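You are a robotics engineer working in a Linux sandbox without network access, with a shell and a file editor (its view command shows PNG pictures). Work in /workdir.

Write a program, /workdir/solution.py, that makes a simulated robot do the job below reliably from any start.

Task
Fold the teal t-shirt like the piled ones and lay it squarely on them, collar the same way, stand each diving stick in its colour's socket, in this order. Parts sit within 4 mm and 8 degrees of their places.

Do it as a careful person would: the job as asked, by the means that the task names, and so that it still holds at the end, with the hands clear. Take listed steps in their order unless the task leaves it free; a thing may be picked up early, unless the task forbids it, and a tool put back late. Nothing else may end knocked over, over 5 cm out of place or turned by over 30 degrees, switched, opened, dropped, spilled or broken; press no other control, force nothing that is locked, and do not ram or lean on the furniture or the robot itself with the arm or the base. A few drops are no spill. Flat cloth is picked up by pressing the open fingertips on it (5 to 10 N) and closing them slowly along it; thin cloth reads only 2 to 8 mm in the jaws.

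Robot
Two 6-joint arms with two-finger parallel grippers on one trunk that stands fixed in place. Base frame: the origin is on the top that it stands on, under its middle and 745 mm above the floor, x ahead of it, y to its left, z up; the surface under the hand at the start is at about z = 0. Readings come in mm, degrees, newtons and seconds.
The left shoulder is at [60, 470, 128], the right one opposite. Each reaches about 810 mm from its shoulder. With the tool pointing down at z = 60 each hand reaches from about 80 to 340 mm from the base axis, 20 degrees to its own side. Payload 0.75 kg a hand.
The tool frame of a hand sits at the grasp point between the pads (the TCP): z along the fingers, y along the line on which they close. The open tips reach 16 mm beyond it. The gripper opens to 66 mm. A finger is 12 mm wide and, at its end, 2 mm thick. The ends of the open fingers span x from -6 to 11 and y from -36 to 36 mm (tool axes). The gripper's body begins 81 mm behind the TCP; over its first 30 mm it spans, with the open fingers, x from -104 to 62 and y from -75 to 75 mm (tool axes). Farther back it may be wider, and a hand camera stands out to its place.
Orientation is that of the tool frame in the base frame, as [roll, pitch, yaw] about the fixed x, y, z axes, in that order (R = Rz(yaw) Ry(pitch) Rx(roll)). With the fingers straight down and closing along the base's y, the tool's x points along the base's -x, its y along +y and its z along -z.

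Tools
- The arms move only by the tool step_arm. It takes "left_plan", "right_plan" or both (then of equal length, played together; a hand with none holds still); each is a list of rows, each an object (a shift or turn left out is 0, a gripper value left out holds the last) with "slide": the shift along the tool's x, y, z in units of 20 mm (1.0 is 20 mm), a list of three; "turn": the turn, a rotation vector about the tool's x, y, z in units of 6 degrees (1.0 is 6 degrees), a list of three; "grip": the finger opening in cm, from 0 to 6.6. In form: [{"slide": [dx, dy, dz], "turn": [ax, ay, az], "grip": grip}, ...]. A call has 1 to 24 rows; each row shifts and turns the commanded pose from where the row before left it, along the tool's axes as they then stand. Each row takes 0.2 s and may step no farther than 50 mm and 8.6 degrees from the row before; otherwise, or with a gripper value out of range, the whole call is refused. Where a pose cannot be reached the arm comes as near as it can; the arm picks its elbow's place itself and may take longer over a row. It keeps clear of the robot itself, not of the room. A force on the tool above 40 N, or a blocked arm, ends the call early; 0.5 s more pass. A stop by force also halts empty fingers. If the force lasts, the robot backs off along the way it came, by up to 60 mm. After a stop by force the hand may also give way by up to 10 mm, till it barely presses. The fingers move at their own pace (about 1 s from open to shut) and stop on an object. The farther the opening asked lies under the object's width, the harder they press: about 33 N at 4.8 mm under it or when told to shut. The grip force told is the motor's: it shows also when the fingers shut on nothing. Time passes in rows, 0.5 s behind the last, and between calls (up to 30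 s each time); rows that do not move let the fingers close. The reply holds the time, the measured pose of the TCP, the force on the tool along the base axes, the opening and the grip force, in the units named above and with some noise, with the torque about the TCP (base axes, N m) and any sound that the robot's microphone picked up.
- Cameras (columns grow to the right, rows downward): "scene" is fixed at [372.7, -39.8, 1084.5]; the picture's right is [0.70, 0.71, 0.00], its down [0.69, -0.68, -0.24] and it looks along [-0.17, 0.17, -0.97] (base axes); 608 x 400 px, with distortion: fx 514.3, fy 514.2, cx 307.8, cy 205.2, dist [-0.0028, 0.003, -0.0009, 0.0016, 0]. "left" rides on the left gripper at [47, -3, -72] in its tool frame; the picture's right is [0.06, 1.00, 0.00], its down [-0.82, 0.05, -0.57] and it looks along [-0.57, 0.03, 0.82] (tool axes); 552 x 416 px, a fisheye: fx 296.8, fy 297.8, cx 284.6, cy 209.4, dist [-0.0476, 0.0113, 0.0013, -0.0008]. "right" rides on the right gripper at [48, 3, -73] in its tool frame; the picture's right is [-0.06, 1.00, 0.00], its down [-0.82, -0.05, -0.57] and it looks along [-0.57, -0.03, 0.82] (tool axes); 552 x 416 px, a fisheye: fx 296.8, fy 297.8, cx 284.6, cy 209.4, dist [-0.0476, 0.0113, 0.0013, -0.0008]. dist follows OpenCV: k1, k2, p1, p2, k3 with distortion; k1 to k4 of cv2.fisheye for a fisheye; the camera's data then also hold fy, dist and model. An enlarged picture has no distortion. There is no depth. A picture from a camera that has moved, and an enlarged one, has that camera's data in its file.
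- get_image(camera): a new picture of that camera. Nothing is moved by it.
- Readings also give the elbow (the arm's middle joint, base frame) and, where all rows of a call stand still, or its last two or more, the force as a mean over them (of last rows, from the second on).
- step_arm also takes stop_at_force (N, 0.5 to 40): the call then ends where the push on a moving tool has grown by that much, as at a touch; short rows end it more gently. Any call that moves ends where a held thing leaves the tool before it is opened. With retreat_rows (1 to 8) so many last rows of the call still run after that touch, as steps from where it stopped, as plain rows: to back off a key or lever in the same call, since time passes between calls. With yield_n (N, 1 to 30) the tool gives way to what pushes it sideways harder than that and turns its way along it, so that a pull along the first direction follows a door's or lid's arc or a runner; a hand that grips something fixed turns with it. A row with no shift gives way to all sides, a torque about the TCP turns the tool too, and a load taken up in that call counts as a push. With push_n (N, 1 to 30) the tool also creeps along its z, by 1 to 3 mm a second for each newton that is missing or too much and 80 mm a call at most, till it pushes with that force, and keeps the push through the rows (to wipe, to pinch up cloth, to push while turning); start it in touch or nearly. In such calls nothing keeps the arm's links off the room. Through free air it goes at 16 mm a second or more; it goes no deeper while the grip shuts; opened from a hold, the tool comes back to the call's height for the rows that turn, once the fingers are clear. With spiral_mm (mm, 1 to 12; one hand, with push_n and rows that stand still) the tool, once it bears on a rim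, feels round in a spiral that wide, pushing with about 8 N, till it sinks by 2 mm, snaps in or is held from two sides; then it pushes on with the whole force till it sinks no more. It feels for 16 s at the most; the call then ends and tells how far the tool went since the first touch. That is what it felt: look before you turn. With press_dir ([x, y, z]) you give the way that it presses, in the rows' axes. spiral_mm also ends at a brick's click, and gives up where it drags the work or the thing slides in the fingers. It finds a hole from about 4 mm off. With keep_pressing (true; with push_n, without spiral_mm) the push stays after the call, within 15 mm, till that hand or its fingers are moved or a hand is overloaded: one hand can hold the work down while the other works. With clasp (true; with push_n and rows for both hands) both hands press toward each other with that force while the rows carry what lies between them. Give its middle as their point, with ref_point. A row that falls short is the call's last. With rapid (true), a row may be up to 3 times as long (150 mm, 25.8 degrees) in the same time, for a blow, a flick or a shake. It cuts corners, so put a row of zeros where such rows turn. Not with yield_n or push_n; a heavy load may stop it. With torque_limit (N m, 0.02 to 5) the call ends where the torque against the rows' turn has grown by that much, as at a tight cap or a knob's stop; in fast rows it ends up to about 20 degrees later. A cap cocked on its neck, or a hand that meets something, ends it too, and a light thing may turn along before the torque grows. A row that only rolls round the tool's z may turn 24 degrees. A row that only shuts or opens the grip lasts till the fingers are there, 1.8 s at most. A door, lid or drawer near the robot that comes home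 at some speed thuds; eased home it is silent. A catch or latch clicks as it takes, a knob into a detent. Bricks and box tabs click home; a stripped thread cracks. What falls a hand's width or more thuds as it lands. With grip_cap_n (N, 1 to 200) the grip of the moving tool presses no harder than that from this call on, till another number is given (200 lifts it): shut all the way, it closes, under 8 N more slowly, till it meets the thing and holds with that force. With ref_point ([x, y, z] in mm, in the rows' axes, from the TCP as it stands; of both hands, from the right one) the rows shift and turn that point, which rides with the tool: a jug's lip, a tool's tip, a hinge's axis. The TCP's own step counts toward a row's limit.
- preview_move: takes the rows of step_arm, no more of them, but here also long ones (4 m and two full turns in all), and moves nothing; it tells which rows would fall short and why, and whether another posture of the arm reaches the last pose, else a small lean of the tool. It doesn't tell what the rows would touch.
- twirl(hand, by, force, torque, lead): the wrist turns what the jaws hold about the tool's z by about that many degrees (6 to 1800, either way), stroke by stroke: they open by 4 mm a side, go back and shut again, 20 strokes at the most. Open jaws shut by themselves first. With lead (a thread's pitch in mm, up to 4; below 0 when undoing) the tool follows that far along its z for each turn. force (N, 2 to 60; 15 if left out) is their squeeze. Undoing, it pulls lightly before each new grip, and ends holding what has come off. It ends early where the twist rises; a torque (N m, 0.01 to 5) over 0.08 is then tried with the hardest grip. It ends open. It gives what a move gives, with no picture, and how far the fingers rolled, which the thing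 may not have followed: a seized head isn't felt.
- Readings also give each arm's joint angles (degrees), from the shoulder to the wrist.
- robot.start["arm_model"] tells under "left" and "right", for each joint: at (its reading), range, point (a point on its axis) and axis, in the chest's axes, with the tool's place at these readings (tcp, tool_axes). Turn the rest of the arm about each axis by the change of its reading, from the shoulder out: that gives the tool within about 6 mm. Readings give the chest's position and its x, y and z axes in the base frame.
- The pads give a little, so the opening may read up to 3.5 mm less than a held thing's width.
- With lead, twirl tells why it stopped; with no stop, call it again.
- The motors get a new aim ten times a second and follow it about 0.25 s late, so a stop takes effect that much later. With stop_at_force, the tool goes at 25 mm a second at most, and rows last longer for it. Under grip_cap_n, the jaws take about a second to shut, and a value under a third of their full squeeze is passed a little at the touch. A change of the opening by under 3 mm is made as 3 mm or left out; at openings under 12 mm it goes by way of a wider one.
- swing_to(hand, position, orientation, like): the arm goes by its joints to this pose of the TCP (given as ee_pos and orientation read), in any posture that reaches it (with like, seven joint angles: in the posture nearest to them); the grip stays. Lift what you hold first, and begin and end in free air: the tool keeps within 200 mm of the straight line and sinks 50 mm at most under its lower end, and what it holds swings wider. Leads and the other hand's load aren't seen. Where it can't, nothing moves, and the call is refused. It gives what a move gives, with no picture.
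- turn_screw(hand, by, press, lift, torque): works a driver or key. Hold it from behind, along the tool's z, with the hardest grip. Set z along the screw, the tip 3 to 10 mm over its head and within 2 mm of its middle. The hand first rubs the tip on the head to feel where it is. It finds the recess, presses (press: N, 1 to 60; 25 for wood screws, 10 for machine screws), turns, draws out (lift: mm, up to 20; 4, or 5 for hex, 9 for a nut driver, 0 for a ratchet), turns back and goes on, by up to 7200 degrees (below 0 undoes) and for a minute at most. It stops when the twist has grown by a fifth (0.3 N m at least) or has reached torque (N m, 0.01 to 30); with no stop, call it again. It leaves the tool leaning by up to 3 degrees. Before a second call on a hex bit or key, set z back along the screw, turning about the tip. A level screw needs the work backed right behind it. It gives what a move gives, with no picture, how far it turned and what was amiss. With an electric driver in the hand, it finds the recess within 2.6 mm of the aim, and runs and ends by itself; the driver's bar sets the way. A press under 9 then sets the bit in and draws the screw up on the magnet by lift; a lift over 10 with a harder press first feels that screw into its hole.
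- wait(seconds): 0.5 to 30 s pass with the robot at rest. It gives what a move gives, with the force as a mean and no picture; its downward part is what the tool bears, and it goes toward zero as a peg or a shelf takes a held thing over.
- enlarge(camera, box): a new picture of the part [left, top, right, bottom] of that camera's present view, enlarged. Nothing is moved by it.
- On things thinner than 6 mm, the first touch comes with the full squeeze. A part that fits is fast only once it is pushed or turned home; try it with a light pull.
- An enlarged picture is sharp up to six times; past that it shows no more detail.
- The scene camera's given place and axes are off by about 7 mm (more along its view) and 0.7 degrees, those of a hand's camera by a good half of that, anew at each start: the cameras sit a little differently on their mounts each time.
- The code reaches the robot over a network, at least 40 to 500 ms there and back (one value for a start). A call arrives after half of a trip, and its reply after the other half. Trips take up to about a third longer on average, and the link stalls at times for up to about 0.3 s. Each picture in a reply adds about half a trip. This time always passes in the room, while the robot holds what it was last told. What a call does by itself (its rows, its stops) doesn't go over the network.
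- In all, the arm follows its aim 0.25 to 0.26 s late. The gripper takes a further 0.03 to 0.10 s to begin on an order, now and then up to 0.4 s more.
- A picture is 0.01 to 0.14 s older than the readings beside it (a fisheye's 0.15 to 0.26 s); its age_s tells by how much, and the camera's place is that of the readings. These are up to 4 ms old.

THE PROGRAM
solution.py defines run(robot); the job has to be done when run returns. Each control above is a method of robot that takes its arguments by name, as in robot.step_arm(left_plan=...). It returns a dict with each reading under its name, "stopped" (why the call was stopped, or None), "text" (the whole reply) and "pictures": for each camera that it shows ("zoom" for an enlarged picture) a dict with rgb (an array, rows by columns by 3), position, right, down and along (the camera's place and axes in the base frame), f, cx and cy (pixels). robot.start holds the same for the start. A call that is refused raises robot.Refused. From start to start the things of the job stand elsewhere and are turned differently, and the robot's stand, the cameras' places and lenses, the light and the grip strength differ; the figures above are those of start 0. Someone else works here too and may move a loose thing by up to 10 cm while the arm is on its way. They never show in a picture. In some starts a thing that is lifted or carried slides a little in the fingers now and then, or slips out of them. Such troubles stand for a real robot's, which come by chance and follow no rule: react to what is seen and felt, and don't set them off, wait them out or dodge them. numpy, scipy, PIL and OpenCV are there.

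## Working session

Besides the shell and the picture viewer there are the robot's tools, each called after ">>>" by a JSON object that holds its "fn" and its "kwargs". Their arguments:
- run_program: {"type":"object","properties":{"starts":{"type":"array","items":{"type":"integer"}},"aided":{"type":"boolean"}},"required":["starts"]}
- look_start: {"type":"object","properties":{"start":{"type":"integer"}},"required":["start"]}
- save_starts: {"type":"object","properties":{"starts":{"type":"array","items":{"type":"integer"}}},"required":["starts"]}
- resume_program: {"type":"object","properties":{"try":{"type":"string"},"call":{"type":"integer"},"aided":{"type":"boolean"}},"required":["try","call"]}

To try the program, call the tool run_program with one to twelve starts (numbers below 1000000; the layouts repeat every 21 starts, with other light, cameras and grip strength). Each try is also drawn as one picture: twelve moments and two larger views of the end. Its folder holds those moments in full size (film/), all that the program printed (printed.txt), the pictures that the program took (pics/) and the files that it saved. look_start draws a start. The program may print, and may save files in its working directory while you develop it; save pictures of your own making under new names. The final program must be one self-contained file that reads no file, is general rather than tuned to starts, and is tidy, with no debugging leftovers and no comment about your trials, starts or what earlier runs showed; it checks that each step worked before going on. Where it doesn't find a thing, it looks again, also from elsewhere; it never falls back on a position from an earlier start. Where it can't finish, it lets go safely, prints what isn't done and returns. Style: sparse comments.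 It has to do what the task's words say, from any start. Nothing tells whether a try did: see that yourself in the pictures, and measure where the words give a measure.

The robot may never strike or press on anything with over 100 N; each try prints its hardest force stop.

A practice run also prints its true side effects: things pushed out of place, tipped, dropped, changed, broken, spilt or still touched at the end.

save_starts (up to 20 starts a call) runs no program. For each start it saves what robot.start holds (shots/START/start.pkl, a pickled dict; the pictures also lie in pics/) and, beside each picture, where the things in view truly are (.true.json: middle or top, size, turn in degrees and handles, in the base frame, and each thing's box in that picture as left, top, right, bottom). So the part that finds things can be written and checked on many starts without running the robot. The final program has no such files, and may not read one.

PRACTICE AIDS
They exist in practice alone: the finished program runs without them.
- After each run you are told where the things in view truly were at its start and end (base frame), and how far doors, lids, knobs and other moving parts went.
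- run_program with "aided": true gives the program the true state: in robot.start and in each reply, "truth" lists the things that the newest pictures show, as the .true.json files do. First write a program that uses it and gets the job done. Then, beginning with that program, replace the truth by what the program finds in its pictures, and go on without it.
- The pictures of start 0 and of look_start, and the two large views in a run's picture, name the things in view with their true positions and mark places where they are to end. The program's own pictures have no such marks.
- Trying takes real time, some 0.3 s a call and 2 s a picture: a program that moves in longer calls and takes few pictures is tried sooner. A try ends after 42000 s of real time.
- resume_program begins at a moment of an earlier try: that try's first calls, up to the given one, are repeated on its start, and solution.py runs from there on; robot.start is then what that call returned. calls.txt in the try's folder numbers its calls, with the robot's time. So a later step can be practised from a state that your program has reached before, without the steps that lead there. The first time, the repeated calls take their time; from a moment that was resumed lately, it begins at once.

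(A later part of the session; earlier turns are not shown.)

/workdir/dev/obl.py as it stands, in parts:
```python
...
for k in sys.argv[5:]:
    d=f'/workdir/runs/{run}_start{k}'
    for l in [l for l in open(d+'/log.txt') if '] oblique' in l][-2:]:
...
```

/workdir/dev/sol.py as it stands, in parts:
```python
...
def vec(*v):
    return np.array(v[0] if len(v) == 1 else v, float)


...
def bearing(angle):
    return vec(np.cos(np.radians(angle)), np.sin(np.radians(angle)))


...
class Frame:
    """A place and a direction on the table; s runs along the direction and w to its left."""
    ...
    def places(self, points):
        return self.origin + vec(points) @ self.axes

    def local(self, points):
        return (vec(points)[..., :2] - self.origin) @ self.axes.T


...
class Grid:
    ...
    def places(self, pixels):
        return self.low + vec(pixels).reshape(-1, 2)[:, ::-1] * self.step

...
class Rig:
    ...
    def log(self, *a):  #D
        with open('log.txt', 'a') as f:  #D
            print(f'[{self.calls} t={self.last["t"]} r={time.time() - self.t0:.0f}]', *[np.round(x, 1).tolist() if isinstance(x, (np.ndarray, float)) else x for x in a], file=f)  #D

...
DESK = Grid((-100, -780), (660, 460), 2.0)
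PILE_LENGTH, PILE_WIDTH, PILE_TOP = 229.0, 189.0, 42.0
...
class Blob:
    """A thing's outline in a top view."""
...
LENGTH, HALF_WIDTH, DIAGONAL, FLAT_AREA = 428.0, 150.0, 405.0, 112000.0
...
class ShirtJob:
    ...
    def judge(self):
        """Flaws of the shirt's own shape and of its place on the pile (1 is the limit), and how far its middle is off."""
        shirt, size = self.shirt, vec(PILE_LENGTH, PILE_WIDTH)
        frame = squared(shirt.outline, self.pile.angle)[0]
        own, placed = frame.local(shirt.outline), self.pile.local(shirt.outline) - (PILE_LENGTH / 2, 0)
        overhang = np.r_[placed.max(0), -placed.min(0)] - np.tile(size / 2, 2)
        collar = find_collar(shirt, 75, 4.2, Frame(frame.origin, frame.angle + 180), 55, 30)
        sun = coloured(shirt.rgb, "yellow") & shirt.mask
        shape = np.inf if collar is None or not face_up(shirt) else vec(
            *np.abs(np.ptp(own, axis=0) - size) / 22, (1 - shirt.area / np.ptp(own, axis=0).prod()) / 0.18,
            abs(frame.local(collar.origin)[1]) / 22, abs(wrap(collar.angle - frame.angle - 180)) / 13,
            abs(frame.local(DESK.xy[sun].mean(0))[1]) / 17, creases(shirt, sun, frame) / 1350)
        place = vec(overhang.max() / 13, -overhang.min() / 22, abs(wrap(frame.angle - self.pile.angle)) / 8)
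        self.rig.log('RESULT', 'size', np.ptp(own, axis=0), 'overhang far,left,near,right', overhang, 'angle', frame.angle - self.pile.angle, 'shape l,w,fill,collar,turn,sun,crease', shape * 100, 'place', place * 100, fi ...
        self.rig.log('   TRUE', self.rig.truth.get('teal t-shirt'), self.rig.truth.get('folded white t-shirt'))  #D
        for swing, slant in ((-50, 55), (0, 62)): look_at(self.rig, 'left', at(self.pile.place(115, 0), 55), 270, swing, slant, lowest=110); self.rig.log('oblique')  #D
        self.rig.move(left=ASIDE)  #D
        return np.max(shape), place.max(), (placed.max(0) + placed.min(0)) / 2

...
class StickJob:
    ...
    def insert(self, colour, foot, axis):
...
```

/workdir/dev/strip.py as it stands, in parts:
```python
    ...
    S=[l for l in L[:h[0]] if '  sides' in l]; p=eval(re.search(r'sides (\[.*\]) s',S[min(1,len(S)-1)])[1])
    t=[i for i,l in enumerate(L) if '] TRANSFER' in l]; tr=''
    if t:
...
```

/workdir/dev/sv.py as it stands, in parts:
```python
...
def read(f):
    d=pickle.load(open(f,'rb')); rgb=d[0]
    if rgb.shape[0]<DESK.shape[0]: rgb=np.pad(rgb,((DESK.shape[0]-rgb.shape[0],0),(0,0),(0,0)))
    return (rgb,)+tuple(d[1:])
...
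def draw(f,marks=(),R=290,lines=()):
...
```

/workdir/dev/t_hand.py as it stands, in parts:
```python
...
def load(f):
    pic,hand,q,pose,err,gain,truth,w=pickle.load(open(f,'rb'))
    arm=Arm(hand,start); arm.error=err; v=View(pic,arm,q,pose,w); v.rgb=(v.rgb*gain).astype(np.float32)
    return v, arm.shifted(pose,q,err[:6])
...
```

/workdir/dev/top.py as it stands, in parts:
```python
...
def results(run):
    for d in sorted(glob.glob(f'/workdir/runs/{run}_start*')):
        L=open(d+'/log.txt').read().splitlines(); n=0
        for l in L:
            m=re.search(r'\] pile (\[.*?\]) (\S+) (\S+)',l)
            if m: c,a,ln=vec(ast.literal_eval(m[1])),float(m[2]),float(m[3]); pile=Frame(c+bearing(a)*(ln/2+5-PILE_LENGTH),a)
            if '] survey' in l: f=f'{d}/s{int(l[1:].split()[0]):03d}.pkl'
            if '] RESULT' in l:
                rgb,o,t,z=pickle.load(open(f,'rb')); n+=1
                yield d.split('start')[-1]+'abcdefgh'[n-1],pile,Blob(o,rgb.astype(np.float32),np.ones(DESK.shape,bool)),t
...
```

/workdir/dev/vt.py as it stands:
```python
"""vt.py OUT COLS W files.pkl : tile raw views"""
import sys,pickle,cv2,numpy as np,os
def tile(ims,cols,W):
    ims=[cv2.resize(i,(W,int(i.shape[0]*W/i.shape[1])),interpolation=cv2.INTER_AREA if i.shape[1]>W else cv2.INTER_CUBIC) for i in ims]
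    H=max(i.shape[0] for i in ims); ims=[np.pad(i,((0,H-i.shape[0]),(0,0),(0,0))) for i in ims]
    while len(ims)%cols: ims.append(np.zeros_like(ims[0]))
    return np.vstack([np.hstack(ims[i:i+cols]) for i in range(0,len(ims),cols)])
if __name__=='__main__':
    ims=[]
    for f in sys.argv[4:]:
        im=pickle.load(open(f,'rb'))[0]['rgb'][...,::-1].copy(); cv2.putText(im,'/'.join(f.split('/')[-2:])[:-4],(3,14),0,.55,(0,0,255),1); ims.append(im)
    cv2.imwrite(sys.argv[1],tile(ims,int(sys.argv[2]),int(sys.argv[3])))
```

View /tmp/o.png

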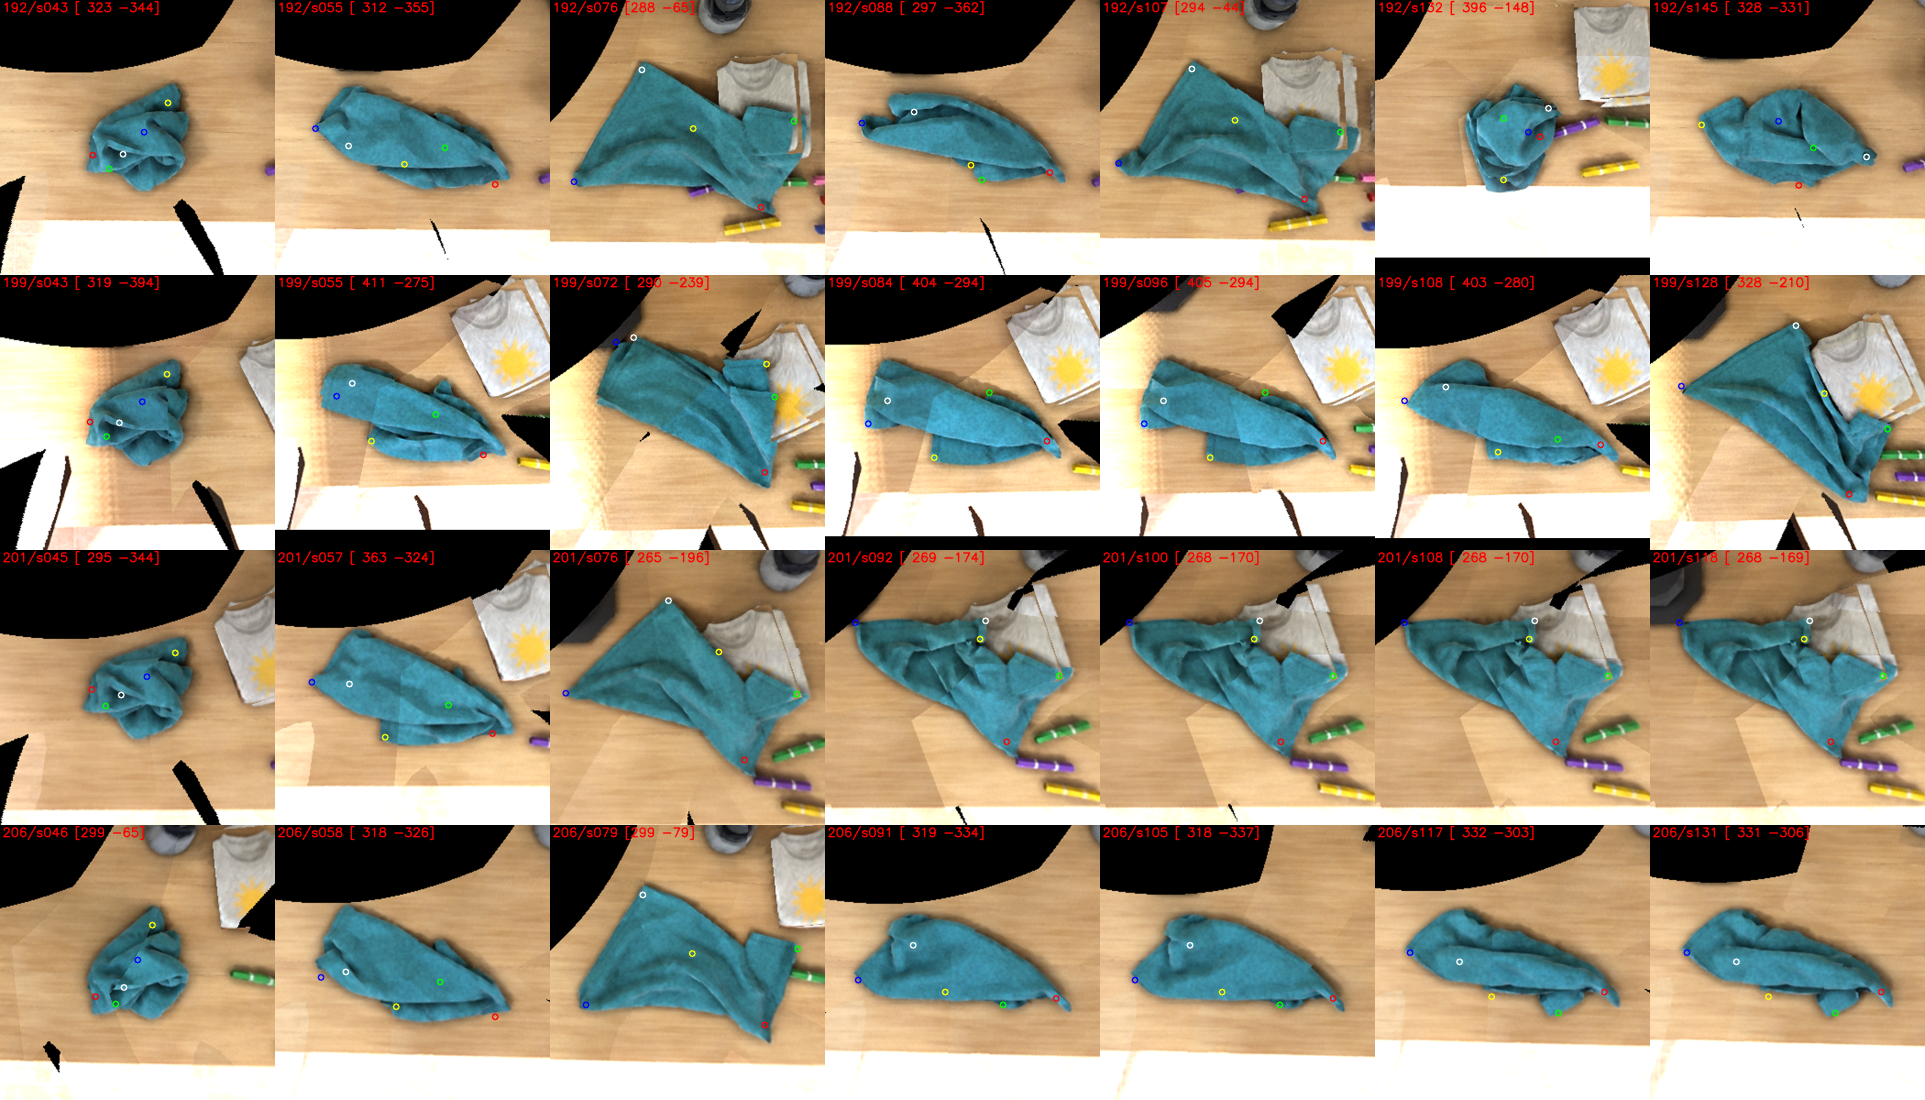

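```bash
cd /workdir/dev; cat sv.py | head -30; cat > t_hem.py <<'EOF'
import sys,re,glob,ast,pickle; sys.path.insert(0,'/workdir/dev')
from sv import *
import sol
def events(runs):
  for run in runs:
    for d in sorted(glob.glob(f'/workdir/runs/{run}_start*')):
        L=open(d+'/log.txt').read().split('\n'); f=prev=None; last=None; lane=slant=None
        for i,l in enumerate(L):
            m=re.search(r'\] (lane|slant|bed) (\[.*?\]) (\S+)',l)
            if m: G[m[1]]=Frame(ast.literal_eval(m[2]),float(m[3]))
            m=re.search(r'\] pile (\[.*?\]) (\S+) (\S+)',l)
            if m: c,a,ln=vec(ast.literal_eval(m[1])),float(m[2]),float(m[3]); G['pile']=Frame(c+bearing(a)*(ln/2+5-PILE_LENGTH),a)
            if '] survey' in l and '] pile' not in L[i+1]: prev,f=f,f'{d}/s{int(l[1:].split()[0]):03d}.pkl'
            m=re.search(r'\] (DRAW OUT|DIAGONAL|HEM|FETCH|UPSET|FOLD|TROUBLE|ATTEMPT)',l)
            if m:
                yield last,m[1],prev,f,dict(G),l
                last=m[1]
G={}
def blob(f):
    rgb,o,t,z=pickle.load(open(f,'rb')); return Blob(o,rgb.astype(np.float32),np.ones(DESK.shape,bool)),t
if __name__=='__main__':
    ims=[]
    for a,b,prev,f,g,l in events(['023']):
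        if a=='DIAGONAL' and b=='DRAW OUT': ims.append(draw(f,R=290))
    print(len(ims)); cv2.imwrite('/tmp/o.png',tile(ims,8,240))
EOF
python t_hem.py
```

```text
"""sv.py OUT COLS W files(sNNN.pkl) : tile surveys with truth"""
import sys,pickle; sys.path.insert(0,'/workdir/dev')
from sol import *
from vt import tile
def read(f):
    d=pickle.load(open(f,'rb')); rgb=d[0]
    if rgb.shape[0]<DESK.shape[0]: rgb=np.pad(rgb,((DESK.shape[0]-rgb.shape[0],0),(0,0),(0,0)))
    return (rgb,)+tuple(d[1:])
def blob(f):
    rgb,o,t,z=read(f)[:4]; b=Blob(o,rgb.astype(np.float32),np.ones(DESK.shape,bool)); b.truth=t; return b
def draw(f,marks=(),R=290,lines=()):
    rgb,o,t,z=read(f)[:4]; S=2
    im=cv2.resize(np.clip(rgb[...,::-1]*1.35,0,255).astype(np.uint8),None,fx=S,fy=S,interpolation=cv2.INTER_CUBIC)
    if t:
        for q,col in zip(t['own_corners']+[t['neck']],[(255,0,0),(255,255,255),(0,255,0),(0,255,255),(0,0,255)]): cv2.circle(im,tuple(map(int,DESK.pixels(q)*S)),6,col,2)
    px=lambda q:(((vec(q)[...,:2]-DESK.low)/DESK.step)[...,::-1]*S).round().astype(np.int32)
    for q in marks: cv2.drawMarker(im,tuple(map(int,px(q))),(255,0,255),0,14,2)
    for l in lines: cv2.polylines(im,[px(l)],False,(0,255,255),1)
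    c=DESK.pixels((o.max(0)+o.min(0))/2)*S; im=np.pad(im,((R,R),(R,R),(0,0)))[c[1]:c[1]+2*R,c[0]:c[0]+2*R].copy()
    cv2.putText(im,f.split('start')[-1][:-4]+' '+str(o.mean(0).round().astype(int)),(5,25),0,.9,(0,0,255),2); return im
if __name__=='__main__':
    cv2.imwrite(sys.argv[1],tile([draw(f) for f in sys.argv[4:]],int(sys.argv[2]),int(sys.argv[3])))
28
```

View /tmp/o.png

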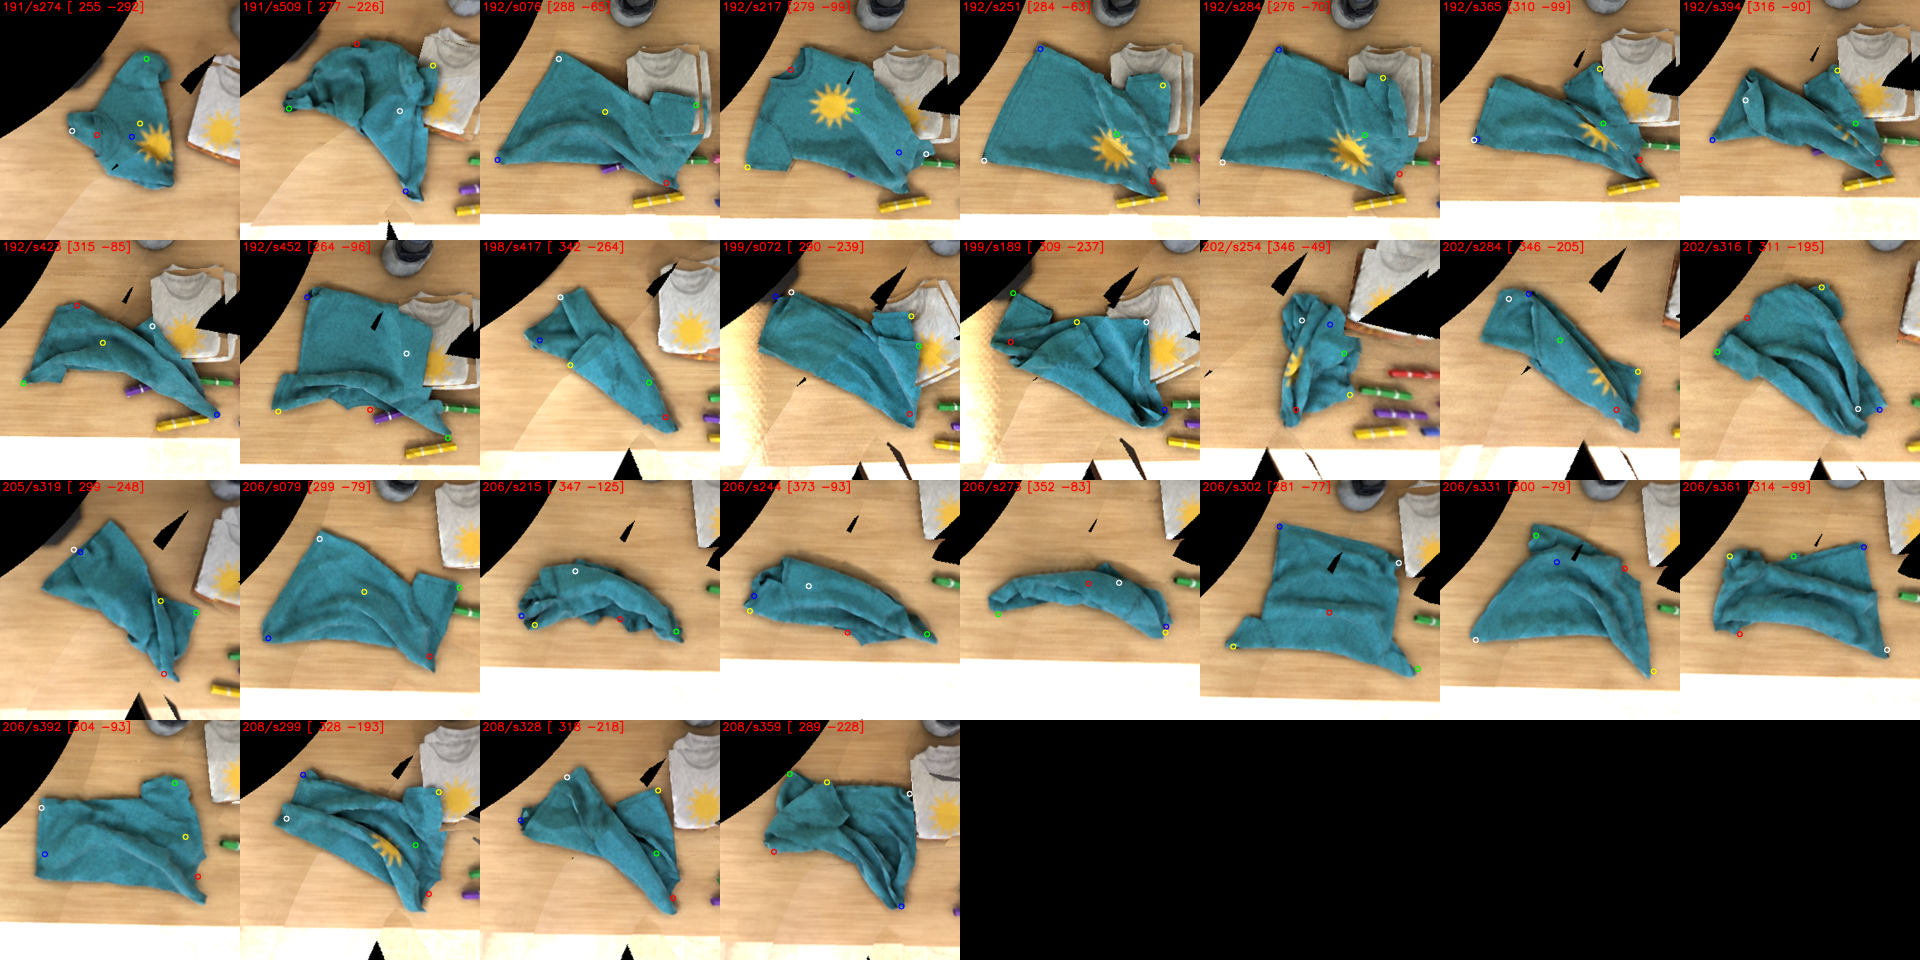

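```bash
cd /workdir/dev; python top.py /tmp/o.png 023; for k in 189 191 194 198 202 204 205 208; do grep -h -E "ATTEMPT|RESULT" ../runs/023_start$k/log.txt | sed -E "s/^\[[^]]*\] +//; s/ATTEMPT [01] \{'line': ([0-9]+), 'sleeve': ([0-9]+), 'back': (-?[0-9]+).*/$k var \1 \2 \3/; s/overhang far,left,near,right/over/; s/shape l,w,fill,collar,turn,sun,crease/shape/; s/\.[0-9]+//g; s/RESULT/  /"; done
```

```text
189 var 62 68 -35
   size [237, 205] over [9, 12, -2, 12] angle 10 shape [39, 74, 90, 84, 9, 38, 192] place [96, 12, 125] 3
   size [223, 216] over [2, 8, -7, 19] angle 1 shape [25, 122, 77, 42, 1, 10, 104] place [150, 34, 12] 3
189 var 68 68 -20
   size [234, 174] over [9, -16, 4, 7] angle 5 shape [24, 67, 73, 23, 45, 17, 61] place [76, 76, 62] 2
191 var 68 74 -20
   size [241, 250] over [7, 44, 21, 11] angle 10 shape [58, 280, 104, 169, 14, 269, 120] place [343, -32, 131] 4
191 var 62 80 0
194 var 68 74 -35
   size [221, 168] over [16, -5, -6, 11] angle 11 shape [34, 91, 35, 53, 29, 38, 25] place [128, 31, 143] 2
   size [219, 183] over [2, 3, 0, 9] angle 9 shape [41, 24, 50, 46, 65, 12, 56] place [69, -0, 118] 2
194 var 62 74 -20
198 var 62 80 0
   size [235, 243] over [-3, 42, 16, 12] angle 2 shape [27, 249, 85, 202, 153, 97, 134] place [324, 17, 31] 3
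198 var 62 68 -35
202 var 68 74 -35
   size [229, 212] over [11, 11, -12, 14] angle 10 shape [1, 104, 105, 174, 70, 71, 28] place [110, 56, 125] 4
   size [220, 205] over [3, 14, -18, 6] angle -7 shape inf place [112, 82, 93] 2
202 var 62 74 -20
   size [236, 188] over [3, -6, 3, 6] angle 0 shape [33, 0, 51, 30, 24, 18, 28] place [51, 30, 6] 2
204 var 68 68 -20
   size [253, 193] over [24, -8, 3, 19] angle 4 shape [109, 22, 94, 22, 45, 32, 115] place [188, 39, 56] 2
   size [235, 197] over [13, 0, 10, 4] angle 11 shape [30, 36, 78, 14, 17, 121, 69] place [102, -1, 137] 2
204 var 62 80 -35
   size [247, 210] over [14, 3, 7, 12] angle 15 shape [83, 98, 123, 135, 5, 92, 57] place [114, -16, 187] 3
205 var 62 68 -35
   size [231, 187] over [8, -11, 0, 11] angle 4 shape [12, 8, 99, 82, 99, 43, 130] place [87, 51, 50] 2
   size [218, 216] over [5, 19, -16, 7] angle 0 shape inf place [152, 75, 0] 1
205 var 68 68 -20
208 var 68 80 -20
   size [222, 195] over [1, 0, -3, 10] angle 3 shape [31, 30, 68, 46, 78, 47, 101] place [77, 14, 43] 2
   size [227, 198] over [6, 4, 2, 13] angle 5 shape [5, 40, 86, 44, 97, 34, 70] place [100, -9, 68] 1
208 var 68 74 -20
   size [233, 261] over [0, 60, 3, 12] angle 2 shape inf place [462, -2, 31] 3
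```

View /tmp/o.png

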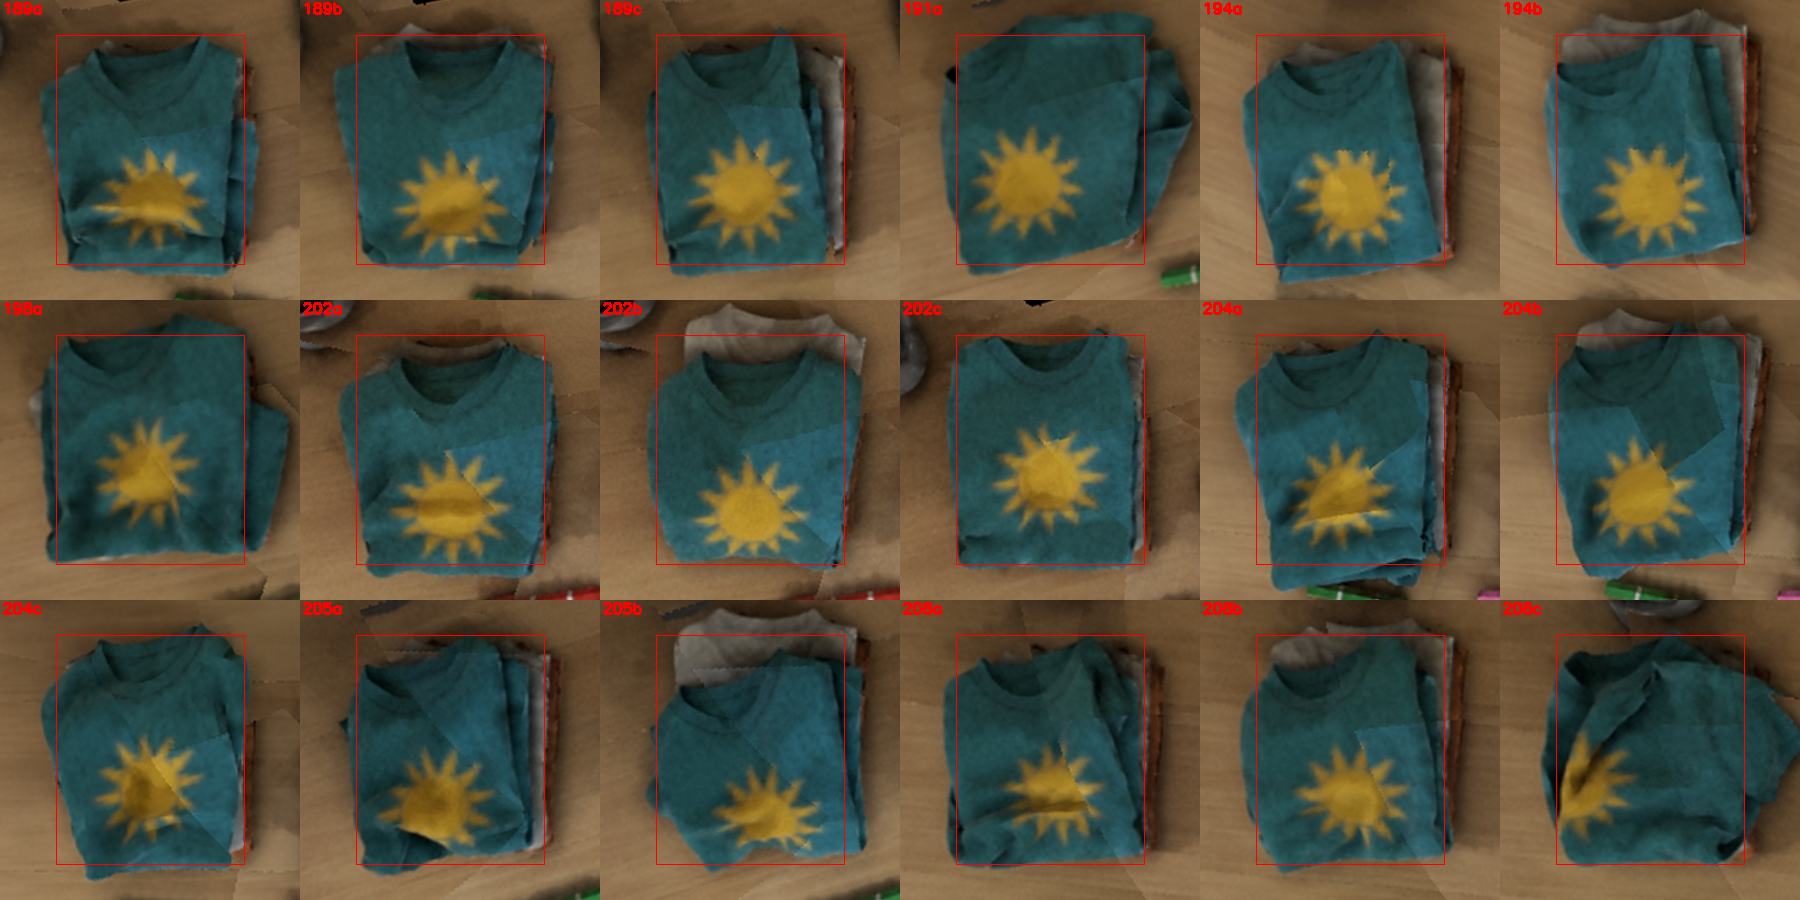

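```bash
cd /workdir/dev; cat res.py; python res.py 023 | cut -c1-170; grep -h -A1 "RESULT" ../runs/023_start202/log.txt | grep TRUE | tail -1 | cut -c1-900
```

```text
import sys, glob, pickle, re, ast, numpy as np
np.set_printoptions(precision=0, suppress=True, linewidth=200)
for d in sorted(glob.glob(f'/workdir/runs/{sys.argv[1]}_start*')):
    L = open(d + '/log.txt').read().splitlines()
    for i, l in enumerate(L):
        if 'RESULT' in l and 'TRUE' in L[i + 1]:
            m = re.findall(r"\{.*?\}", L[i + 1])
            if len(m) < 2: continue
            t, p = map(ast.literal_eval, m[:2])
            a = np.radians(p['turn'] - 90 if 'turn' in p else [v for k, v in p.items() if 'deg' in k or 'yaw' in k][0] - 90)
            R = np.array([[np.cos(a), np.sin(a)], [-np.sin(a), np.cos(a)]])
            loc = lambda q: np.c_[(np.array(q).reshape(-1, 3)[:, :2] - p['centre'][:2]) @ R.T, np.array(q).reshape(-1, 3)[:, 2]].astype(int).tolist()
            print(d[-3:], 'collar', loc(t['neck'])[0], 'hem', *loc(t['own_corners'])[:2], 'corners', *[c[:2] for c in loc(t['corners'])], 'mid', loc(t['centre'])[0], 'top', t['top_z'], t['lies_open'])
189 collar [-94, -3, 43] hem [-61, -75, 52] [-30, 53, 45] corners [-62, -111] [114, -85] [117, 81] [-96, 85] mid [24, -3, 56] top 84.0 0.29
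189 collar [-81, 6, 43] hem [-56, -79, 56] [-16, 56, 61] corners [-60, -111] [119, -92] [136, 68] [-71, 99] mid [33, -4, 56] top 82.0 0.3
189 collar [-95, -16, 43] hem [-60, -97, 51] [-72, 21, 47] corners [-88, -86] [119, -81] [113, 75] [-122, 30] mid [23, -16, 55] top 79.0 0.26
191 collar [-95, -70, 43] hem [-46, -90, 48] [-87, 102, 12] corners [-132, 95] [-76, -112] [136, -61] [59, 107] mid [6, 2, 50] top 83.0 0.36
194 collar [-87, -16, 46] hem [-40, -68, 55] [-77, 0, 50] corners [-111, 34] [-48, -109] [130, -74] [103, 83] mid [24, -12, 56] top 82.0 0.25
194 collar [-61, -34, 49] hem [-44, -62, 49] [-68, 19, 53] corners [-66, 69] [-59, -90] [139, -68] [121, 90] mid [41, -10, 54] top 79.0 0.26
198 collar [-119, 27, 40] hem [-105, -59, 43] [-12, 134, 25] corners [-131, -25] [79, -100] [132, 92] [-84, 140] mid [13, 26, 49] top 84.0 0.35
202 collar [-83, 2, 43] hem [-69, -77, 53] [-64, 71, 46] corners [-65, -106] [122, -76] [128, 73] [-83, 98] mid [23, -3, 57] top 79.0 0.28
202 collar [-51, -13, 43] hem [-32, -103, 36] [-35, 47, 48] corners [-15, -124] [160, -80] [144, 82] [-57, 82] mid [56, -8, 49] top 71.0 0.28
202 collar [-103, -4, 43] hem [-52, -46, 50] [-53, 50, 53] corners [-98, -89] [105, -92] [112, 78] [-109, 74] mid [12, -8, 57] top 83.0 0.28
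204 collar [-97, -21, 43] hem [140, 35, 2] [-75, 53, 45] corners [-105, 71] [-58, -118] [137, -70] [141, 58] mid [27, -2, 56] top 87.0 0.29
204 collar [-71, -33, 43] hem [61, 54, 49] [-62, 57, 48] corners [-88, 70] [-21, -118] [154, -53] [121, 82] mid [42, 0, 58] top 92.0 0.28
204 collar [-110, 7, 44] hem [-29, -75, 43] [-40, 24, 43] corners [-110, 77] [-76, -95] [119, -69] [115, 73] mid [18, 0, 58] top 85.0 0.29
205 collar [-93, -33, 43] hem [-32, -137, 2] [-93, 39, 47] corners [-30, -140] [123, -77] [97, 75] [-112, 38] mid [17, -17, 54] top 90.0 0.28
205 collar [-42, -27, 43] hem [10, -125, 2] [-61, 67, 55] corners [11, -134] [164, -70] [131, 104] [-59, 87] mid [59, 2, 46] top 78.0 0.31
208 collar [-95, -15, 43] hem [-68, -87, 43] [-73, 32, 52] corners [-116, 38] [-68, -99] [109, -100] [104, 87] mid [22, -4, 56] top 86.0 0.28
208 collar [-63, -27, 43] hem [-23, -95, 18] [-43, 30, 55] corners [-86, 51] [-32, -110] [148, -88] [124, 95] mid [46, -8, 53] top 78.0 0.29
208 collar [-106, -13, 44] hem [-63, -46, 50] [-17, 112, 24] corners [-62, 109] [-102, -69] [114, -70] [104, 82] mid [21, 6, 55] top 89.0 0.31
[449 t=838.6 r=11972]    TRUE {'name': 'teal t-shirt', 'centre': [172.0, 139.0, 57.0], 'corners': [[43.0, 92.0, 61.0], [238.0, 33.0, 65.0], [292.0, 195.0, 61.0], [77.0, 253.0, 56.0]], 'top_z': 83.0, 'own_corners': [[99.0, 121.0, 50.0], [124.0, 214.0, 53.0], [139.0, 199.0, 58.0], [136.0, 164.0, 48.0]], 'lies_open': 0.28, 'neck': [61.0, 175.0, 43.0]} {'name': 'folded white t-shirt', 'centre': [162.0, 151.0, 31.0], 'size': [189.0, 229.0, 21.0], 'yaw': 74.0, 'tilt': 0, 'foot_top_z': [21.0, 42.0]}
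```

```bash
cd /workdir/dev; cat > stage2.py <<'EOF'
"""stage2.py OUT RUN k:attempt.. : flat, sides, sleeves, half, (result) in the body frame"""
import sys,re,ast; sys.path.insert(0,'/workdir/dev')
from sv import *
def cycles(run,k):
    d=f'/workdir/runs/{run}_start{k}'; L=open(d+'/log.txt').read().split('\n'); f=None; c=None
    for i,l in enumerate(L):
        if '] survey' in l and '] pile' not in L[i+1]: f=f'{d}/s{int(l[1:].split()[0]):03d}.pkl'
        m=re.search(r'\]   body (\[.*?\]) (\S+)',l)
        if m: c={'body':Frame(ast.literal_eval(m[1]),float(m[2])),'flat':f}
        if c is None: continue
        for tag,key in ((']   sleeves','sides'),('] HALF','sleeves'),('] TRANSFER','half')):
            if tag in l and key not in c: c[key]=f
        if '] RESULT' in l: c['result']=f; yield c; c=None
def pic(f,body,s0,s1,w):
    rgb,o,t,z=read(f)[:4]; g=np.stack(np.meshgrid(np.arange(s0,s1,1.5),np.arange(-w,w,1.5),indexing='ij'),-1)
    px=((body.origin+g@body.axes-DESK.low)/2).astype(np.float32)
    im=(cv2.remap(rgb,px[...,::-1].copy(),None,cv2.INTER_CUBIC)[...,::-1]*1.5).clip(0,255).astype(np.uint8).copy()
    if t:
        for q,col in zip(t['own_corners'],[(255,0,0),(255,255,255),(0,255,0),(0,255,255)]):
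            s,ww=body.local(q); cv2.circle(im,(int((ww+w)/1.5),int((s-s0)/1.5)),4,col,1)
    return im
if __name__=='__main__':
    rows=[]
    for k in sys.argv[3:]:
        for n,c in enumerate(cycles(sys.argv[2],k)):
            im=np.hstack([pic(c[key],c['body'],-20,455,w) for key,w in (('flat',240),('sides',210),('sleeves',135),('half',135))])
            cv2.putText(im,f'{k}-{n}',(2,16),0,.6,(0,0,255),2); rows.append(im)
    rows+=[rows[0]*0]*(len(rows)%2)
    cv2.imwrite(sys.argv[1],np.vstack([np.hstack(rows[i:i+2]) for i in range(0,len(rows),2)]))
EOF
python stage2.py /tmp/o.png 023 189 191 194 198 202 204 205 208
```

```text
(no output)
```

View /tmp/o.png

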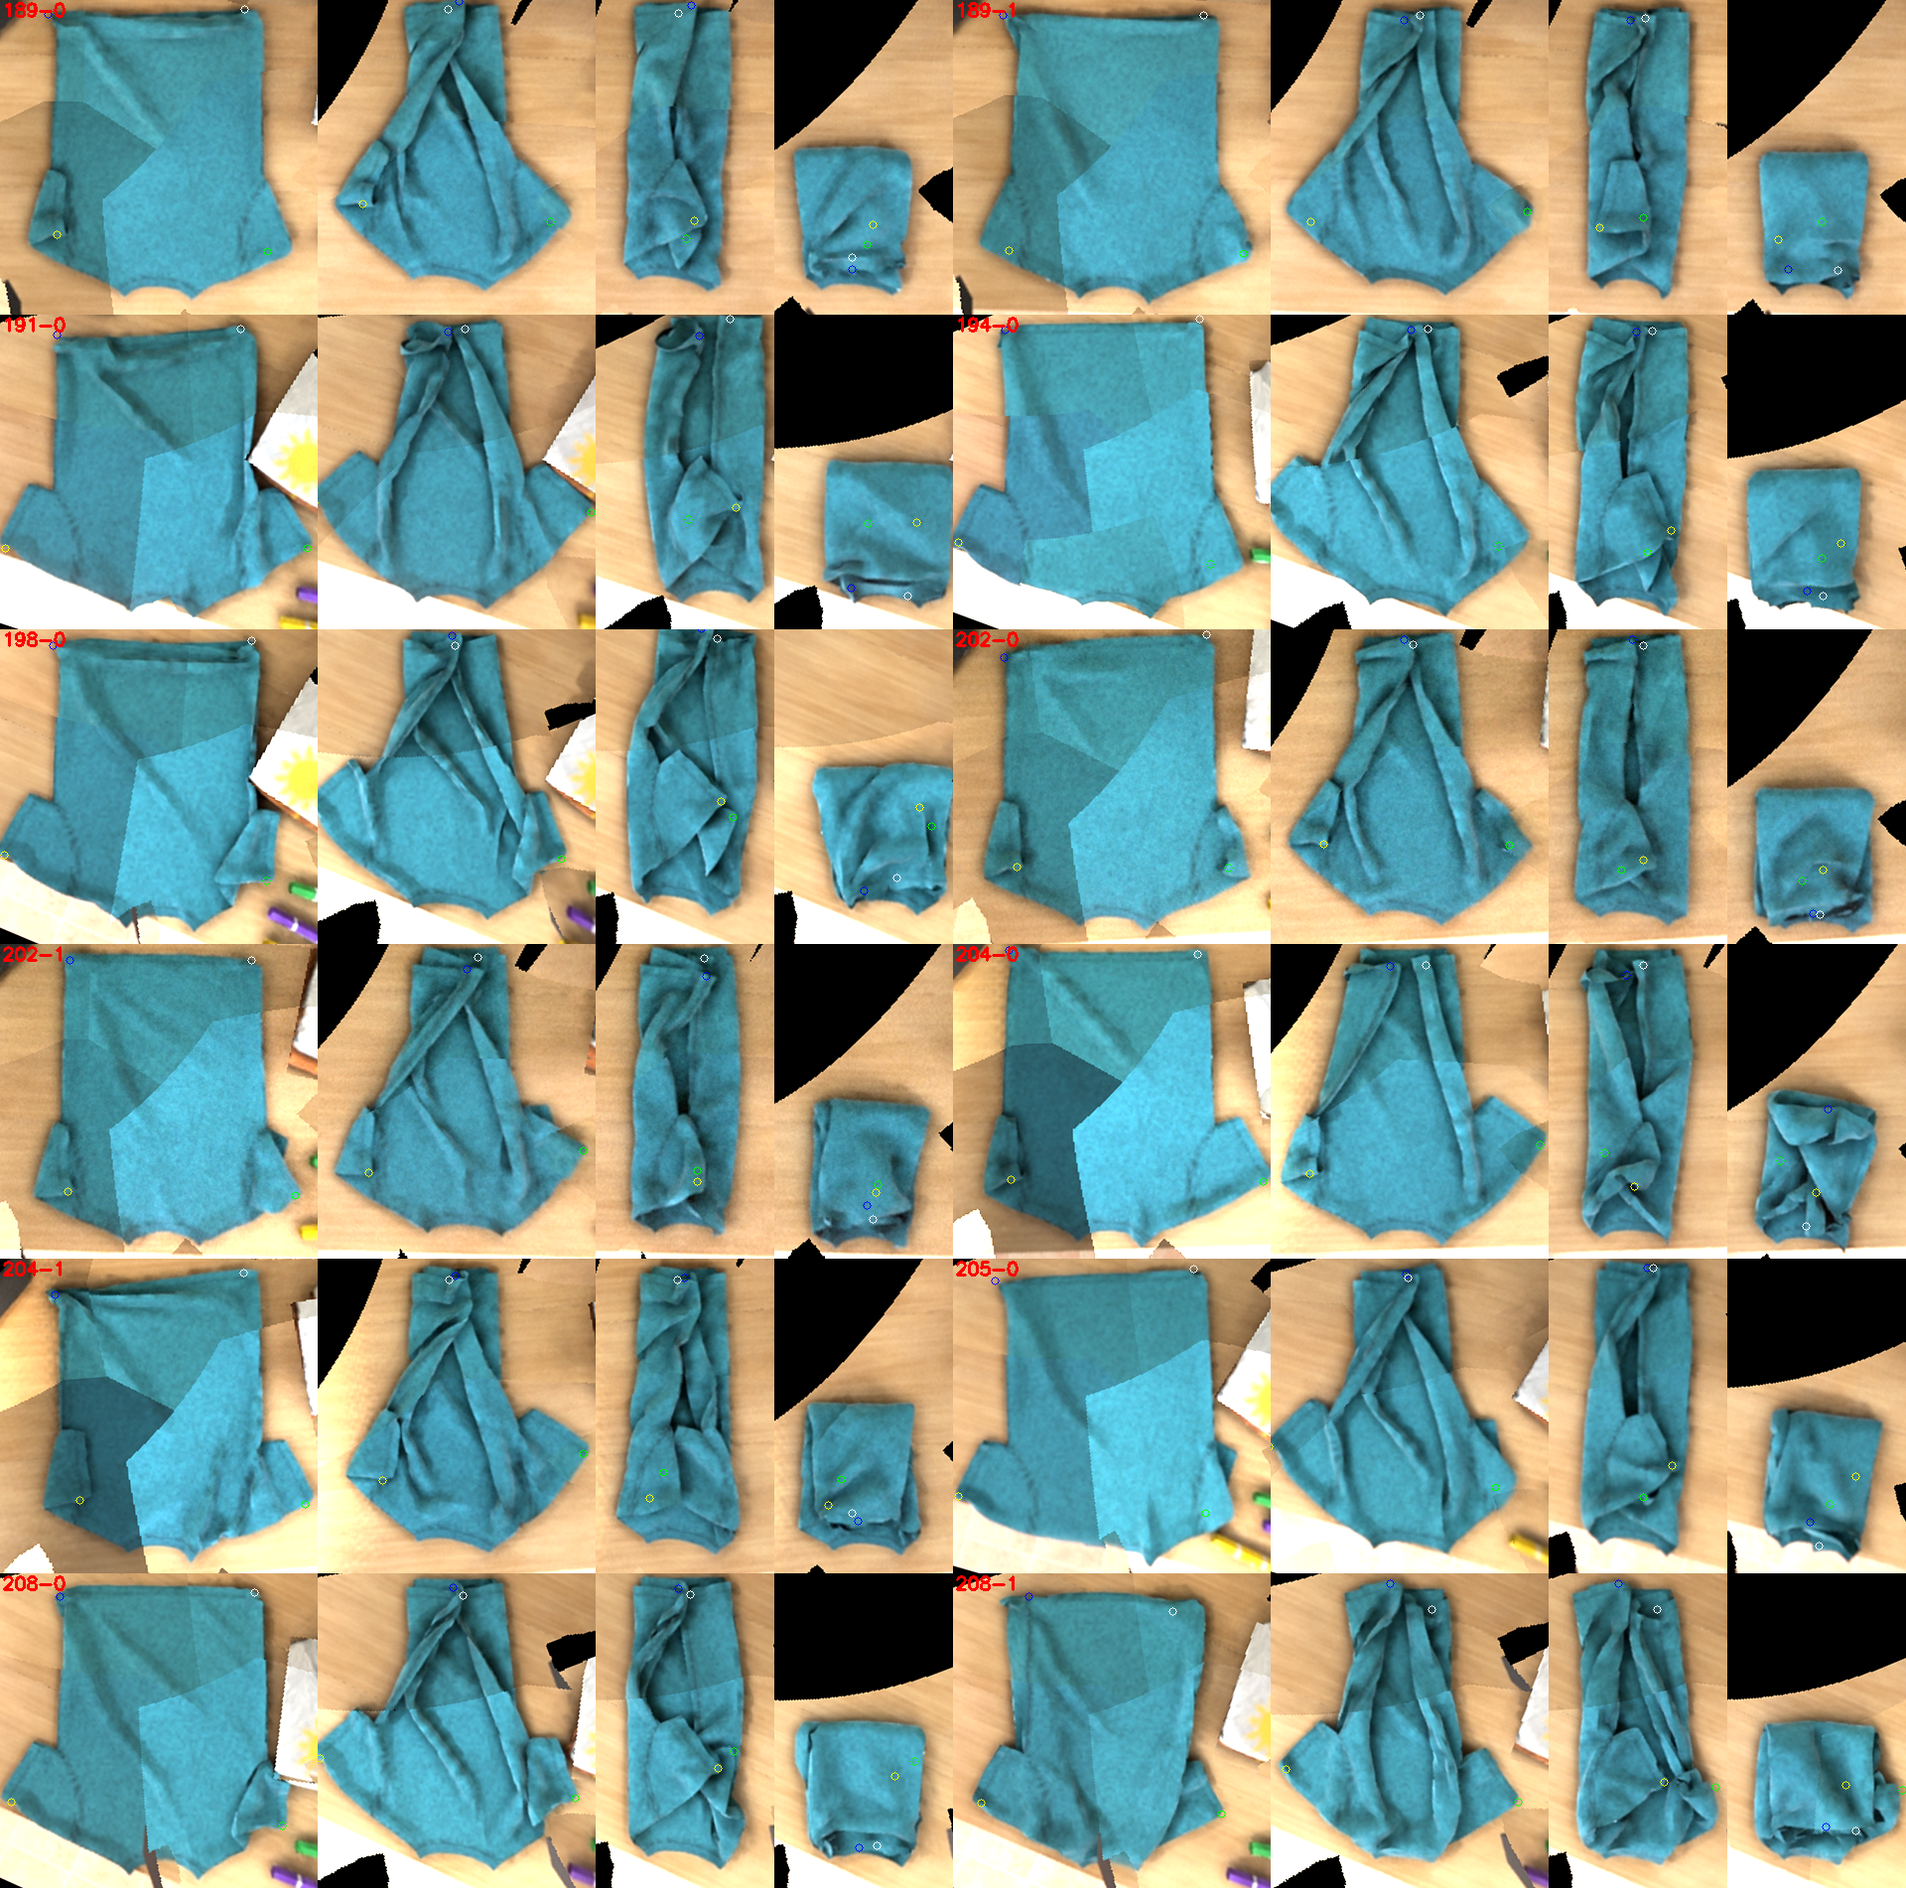

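```bash
cd /workdir/dev; cat > t_fetch.py <<'EOF'
from t_hem import *
ims=[]; 
for a,b,prev,f,g,l in events(['023']):
    if b=='FETCH' or a=='FETCH':
        m=[vec(ast.literal_eval(x)) for x in re.findall(r'\[-?[\d.]+, -?[\d.]+\]',l)]
        marks=[m[0],m[0]+m[1]] if b=='FETCH' else m[:2] if b=='HEM' else []
        P=g['pile'].places([(0,-94),(0,94),(229,94),(229,-94),(0,-94)])
        im=draw(f,marks,R=270,lines=[P]); cv2.putText(im,b,(5,525),0,1.1,(0,0,255),2); ims.append(im)
print(len(ims)); cv2.imwrite('/tmp/o.png',tile(ims[:32],8,240))
EOF
python t_fetch.py; for k in 191 198 199 201; do grep -h -E "\] (lane|slant|bed|pile)" ../runs/023_start$k/log.txt | head -4 | cut -d']' -f2- | cut -c1-130; done
```

```text
40
 pile [228.0, -50.5] -14.7 210.9 178.9 {'name': 'folded white t-shirt', 'centre': [228.0, -49.0, 31.0], 'size': [189.0, 229.0, 21.
 pile [228.3, -51.0] -14.1 211.4 179.0 {'name': 'folded white t-shirt', 'centre': [228.0, -49.0, 31.0], 'size': [189.0, 229.0, 21.
 lane [170.0, -350.0] 21.0 edge 560.0 [20, 3, -9, 8, 3, -9, 39, -28, 23, 36, 127, 56]
 bed [430.0, -120.0] 80.0 [60, 82, 78, 71, 80, 35, 42, 40]
 pile [220.3, -27.8] -8.5 210.6 176.7 {'name': 'folded white t-shirt', 'centre': [217.0, -27.0, 31.0], 'size': [189.0, 229.0, 21.0
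 pile [220.7, -28.8] -8.3 209.7 176.3 {'name': 'folded white t-shirt', 'centre': [217.0, -27.0, 31.0], 'size': [189.0, 229.0, 21.0
 lane [170.0, -340.0] 21.0 edge 564.0 [30, 12, 1, 16, 11, -5, 43, -9, 30, 40, 119, 56]
 bed [410.0, -120.0] 80.0 [70, 71, 88, 95, 104, 39, 42, 40]
 pile [251.6, -70.1] 25.4 212.3 181.1 {'name': 'folded white t-shirt', 'centre': [240.0, -64.0, 31.0], 'size': [189.0, 229.0, 21.0
 pile [250.0, -63.9] 25.4 210.4 178.5 {'name': 'folded white t-shirt', 'centre': [240.0, -64.0, 31.0], 'size': [189.0, 229.0, 21.0
 lane [170.0, -350.0] 21.0 edge 566.0 [20, 3, -9, 8, 2, -3, 45, -10, 16, 21, 127, 56]
 bed [460.0, -100.0] 75.0 [60, 44, 57, 82, 56, 29, 40, 38]
 pile [211.0, -78.5] 19.3 213.3 180.2 {'name': 'folded white t-shirt', 'centre': [207.0, -74.0, 31.0], 'size': [189.0, 229.0, 21.0
 pile [211.2, -78.6] 18.7 212.3 181.0 {'name': 'folded white t-shirt', 'centre': [207.0, -74.0, 31.0], 'size': [189.0, 229.0, 21.0
 lane [170.0, -320.0] 18.0 edge 564.0 [50, 19, -18, 12, 12, -9, 49, -24, -2, 47, 102, 63]
 bed [410.0, -120.0] 80.0 [70, 44, 53, 95, 104, 39, 42, 40]
```

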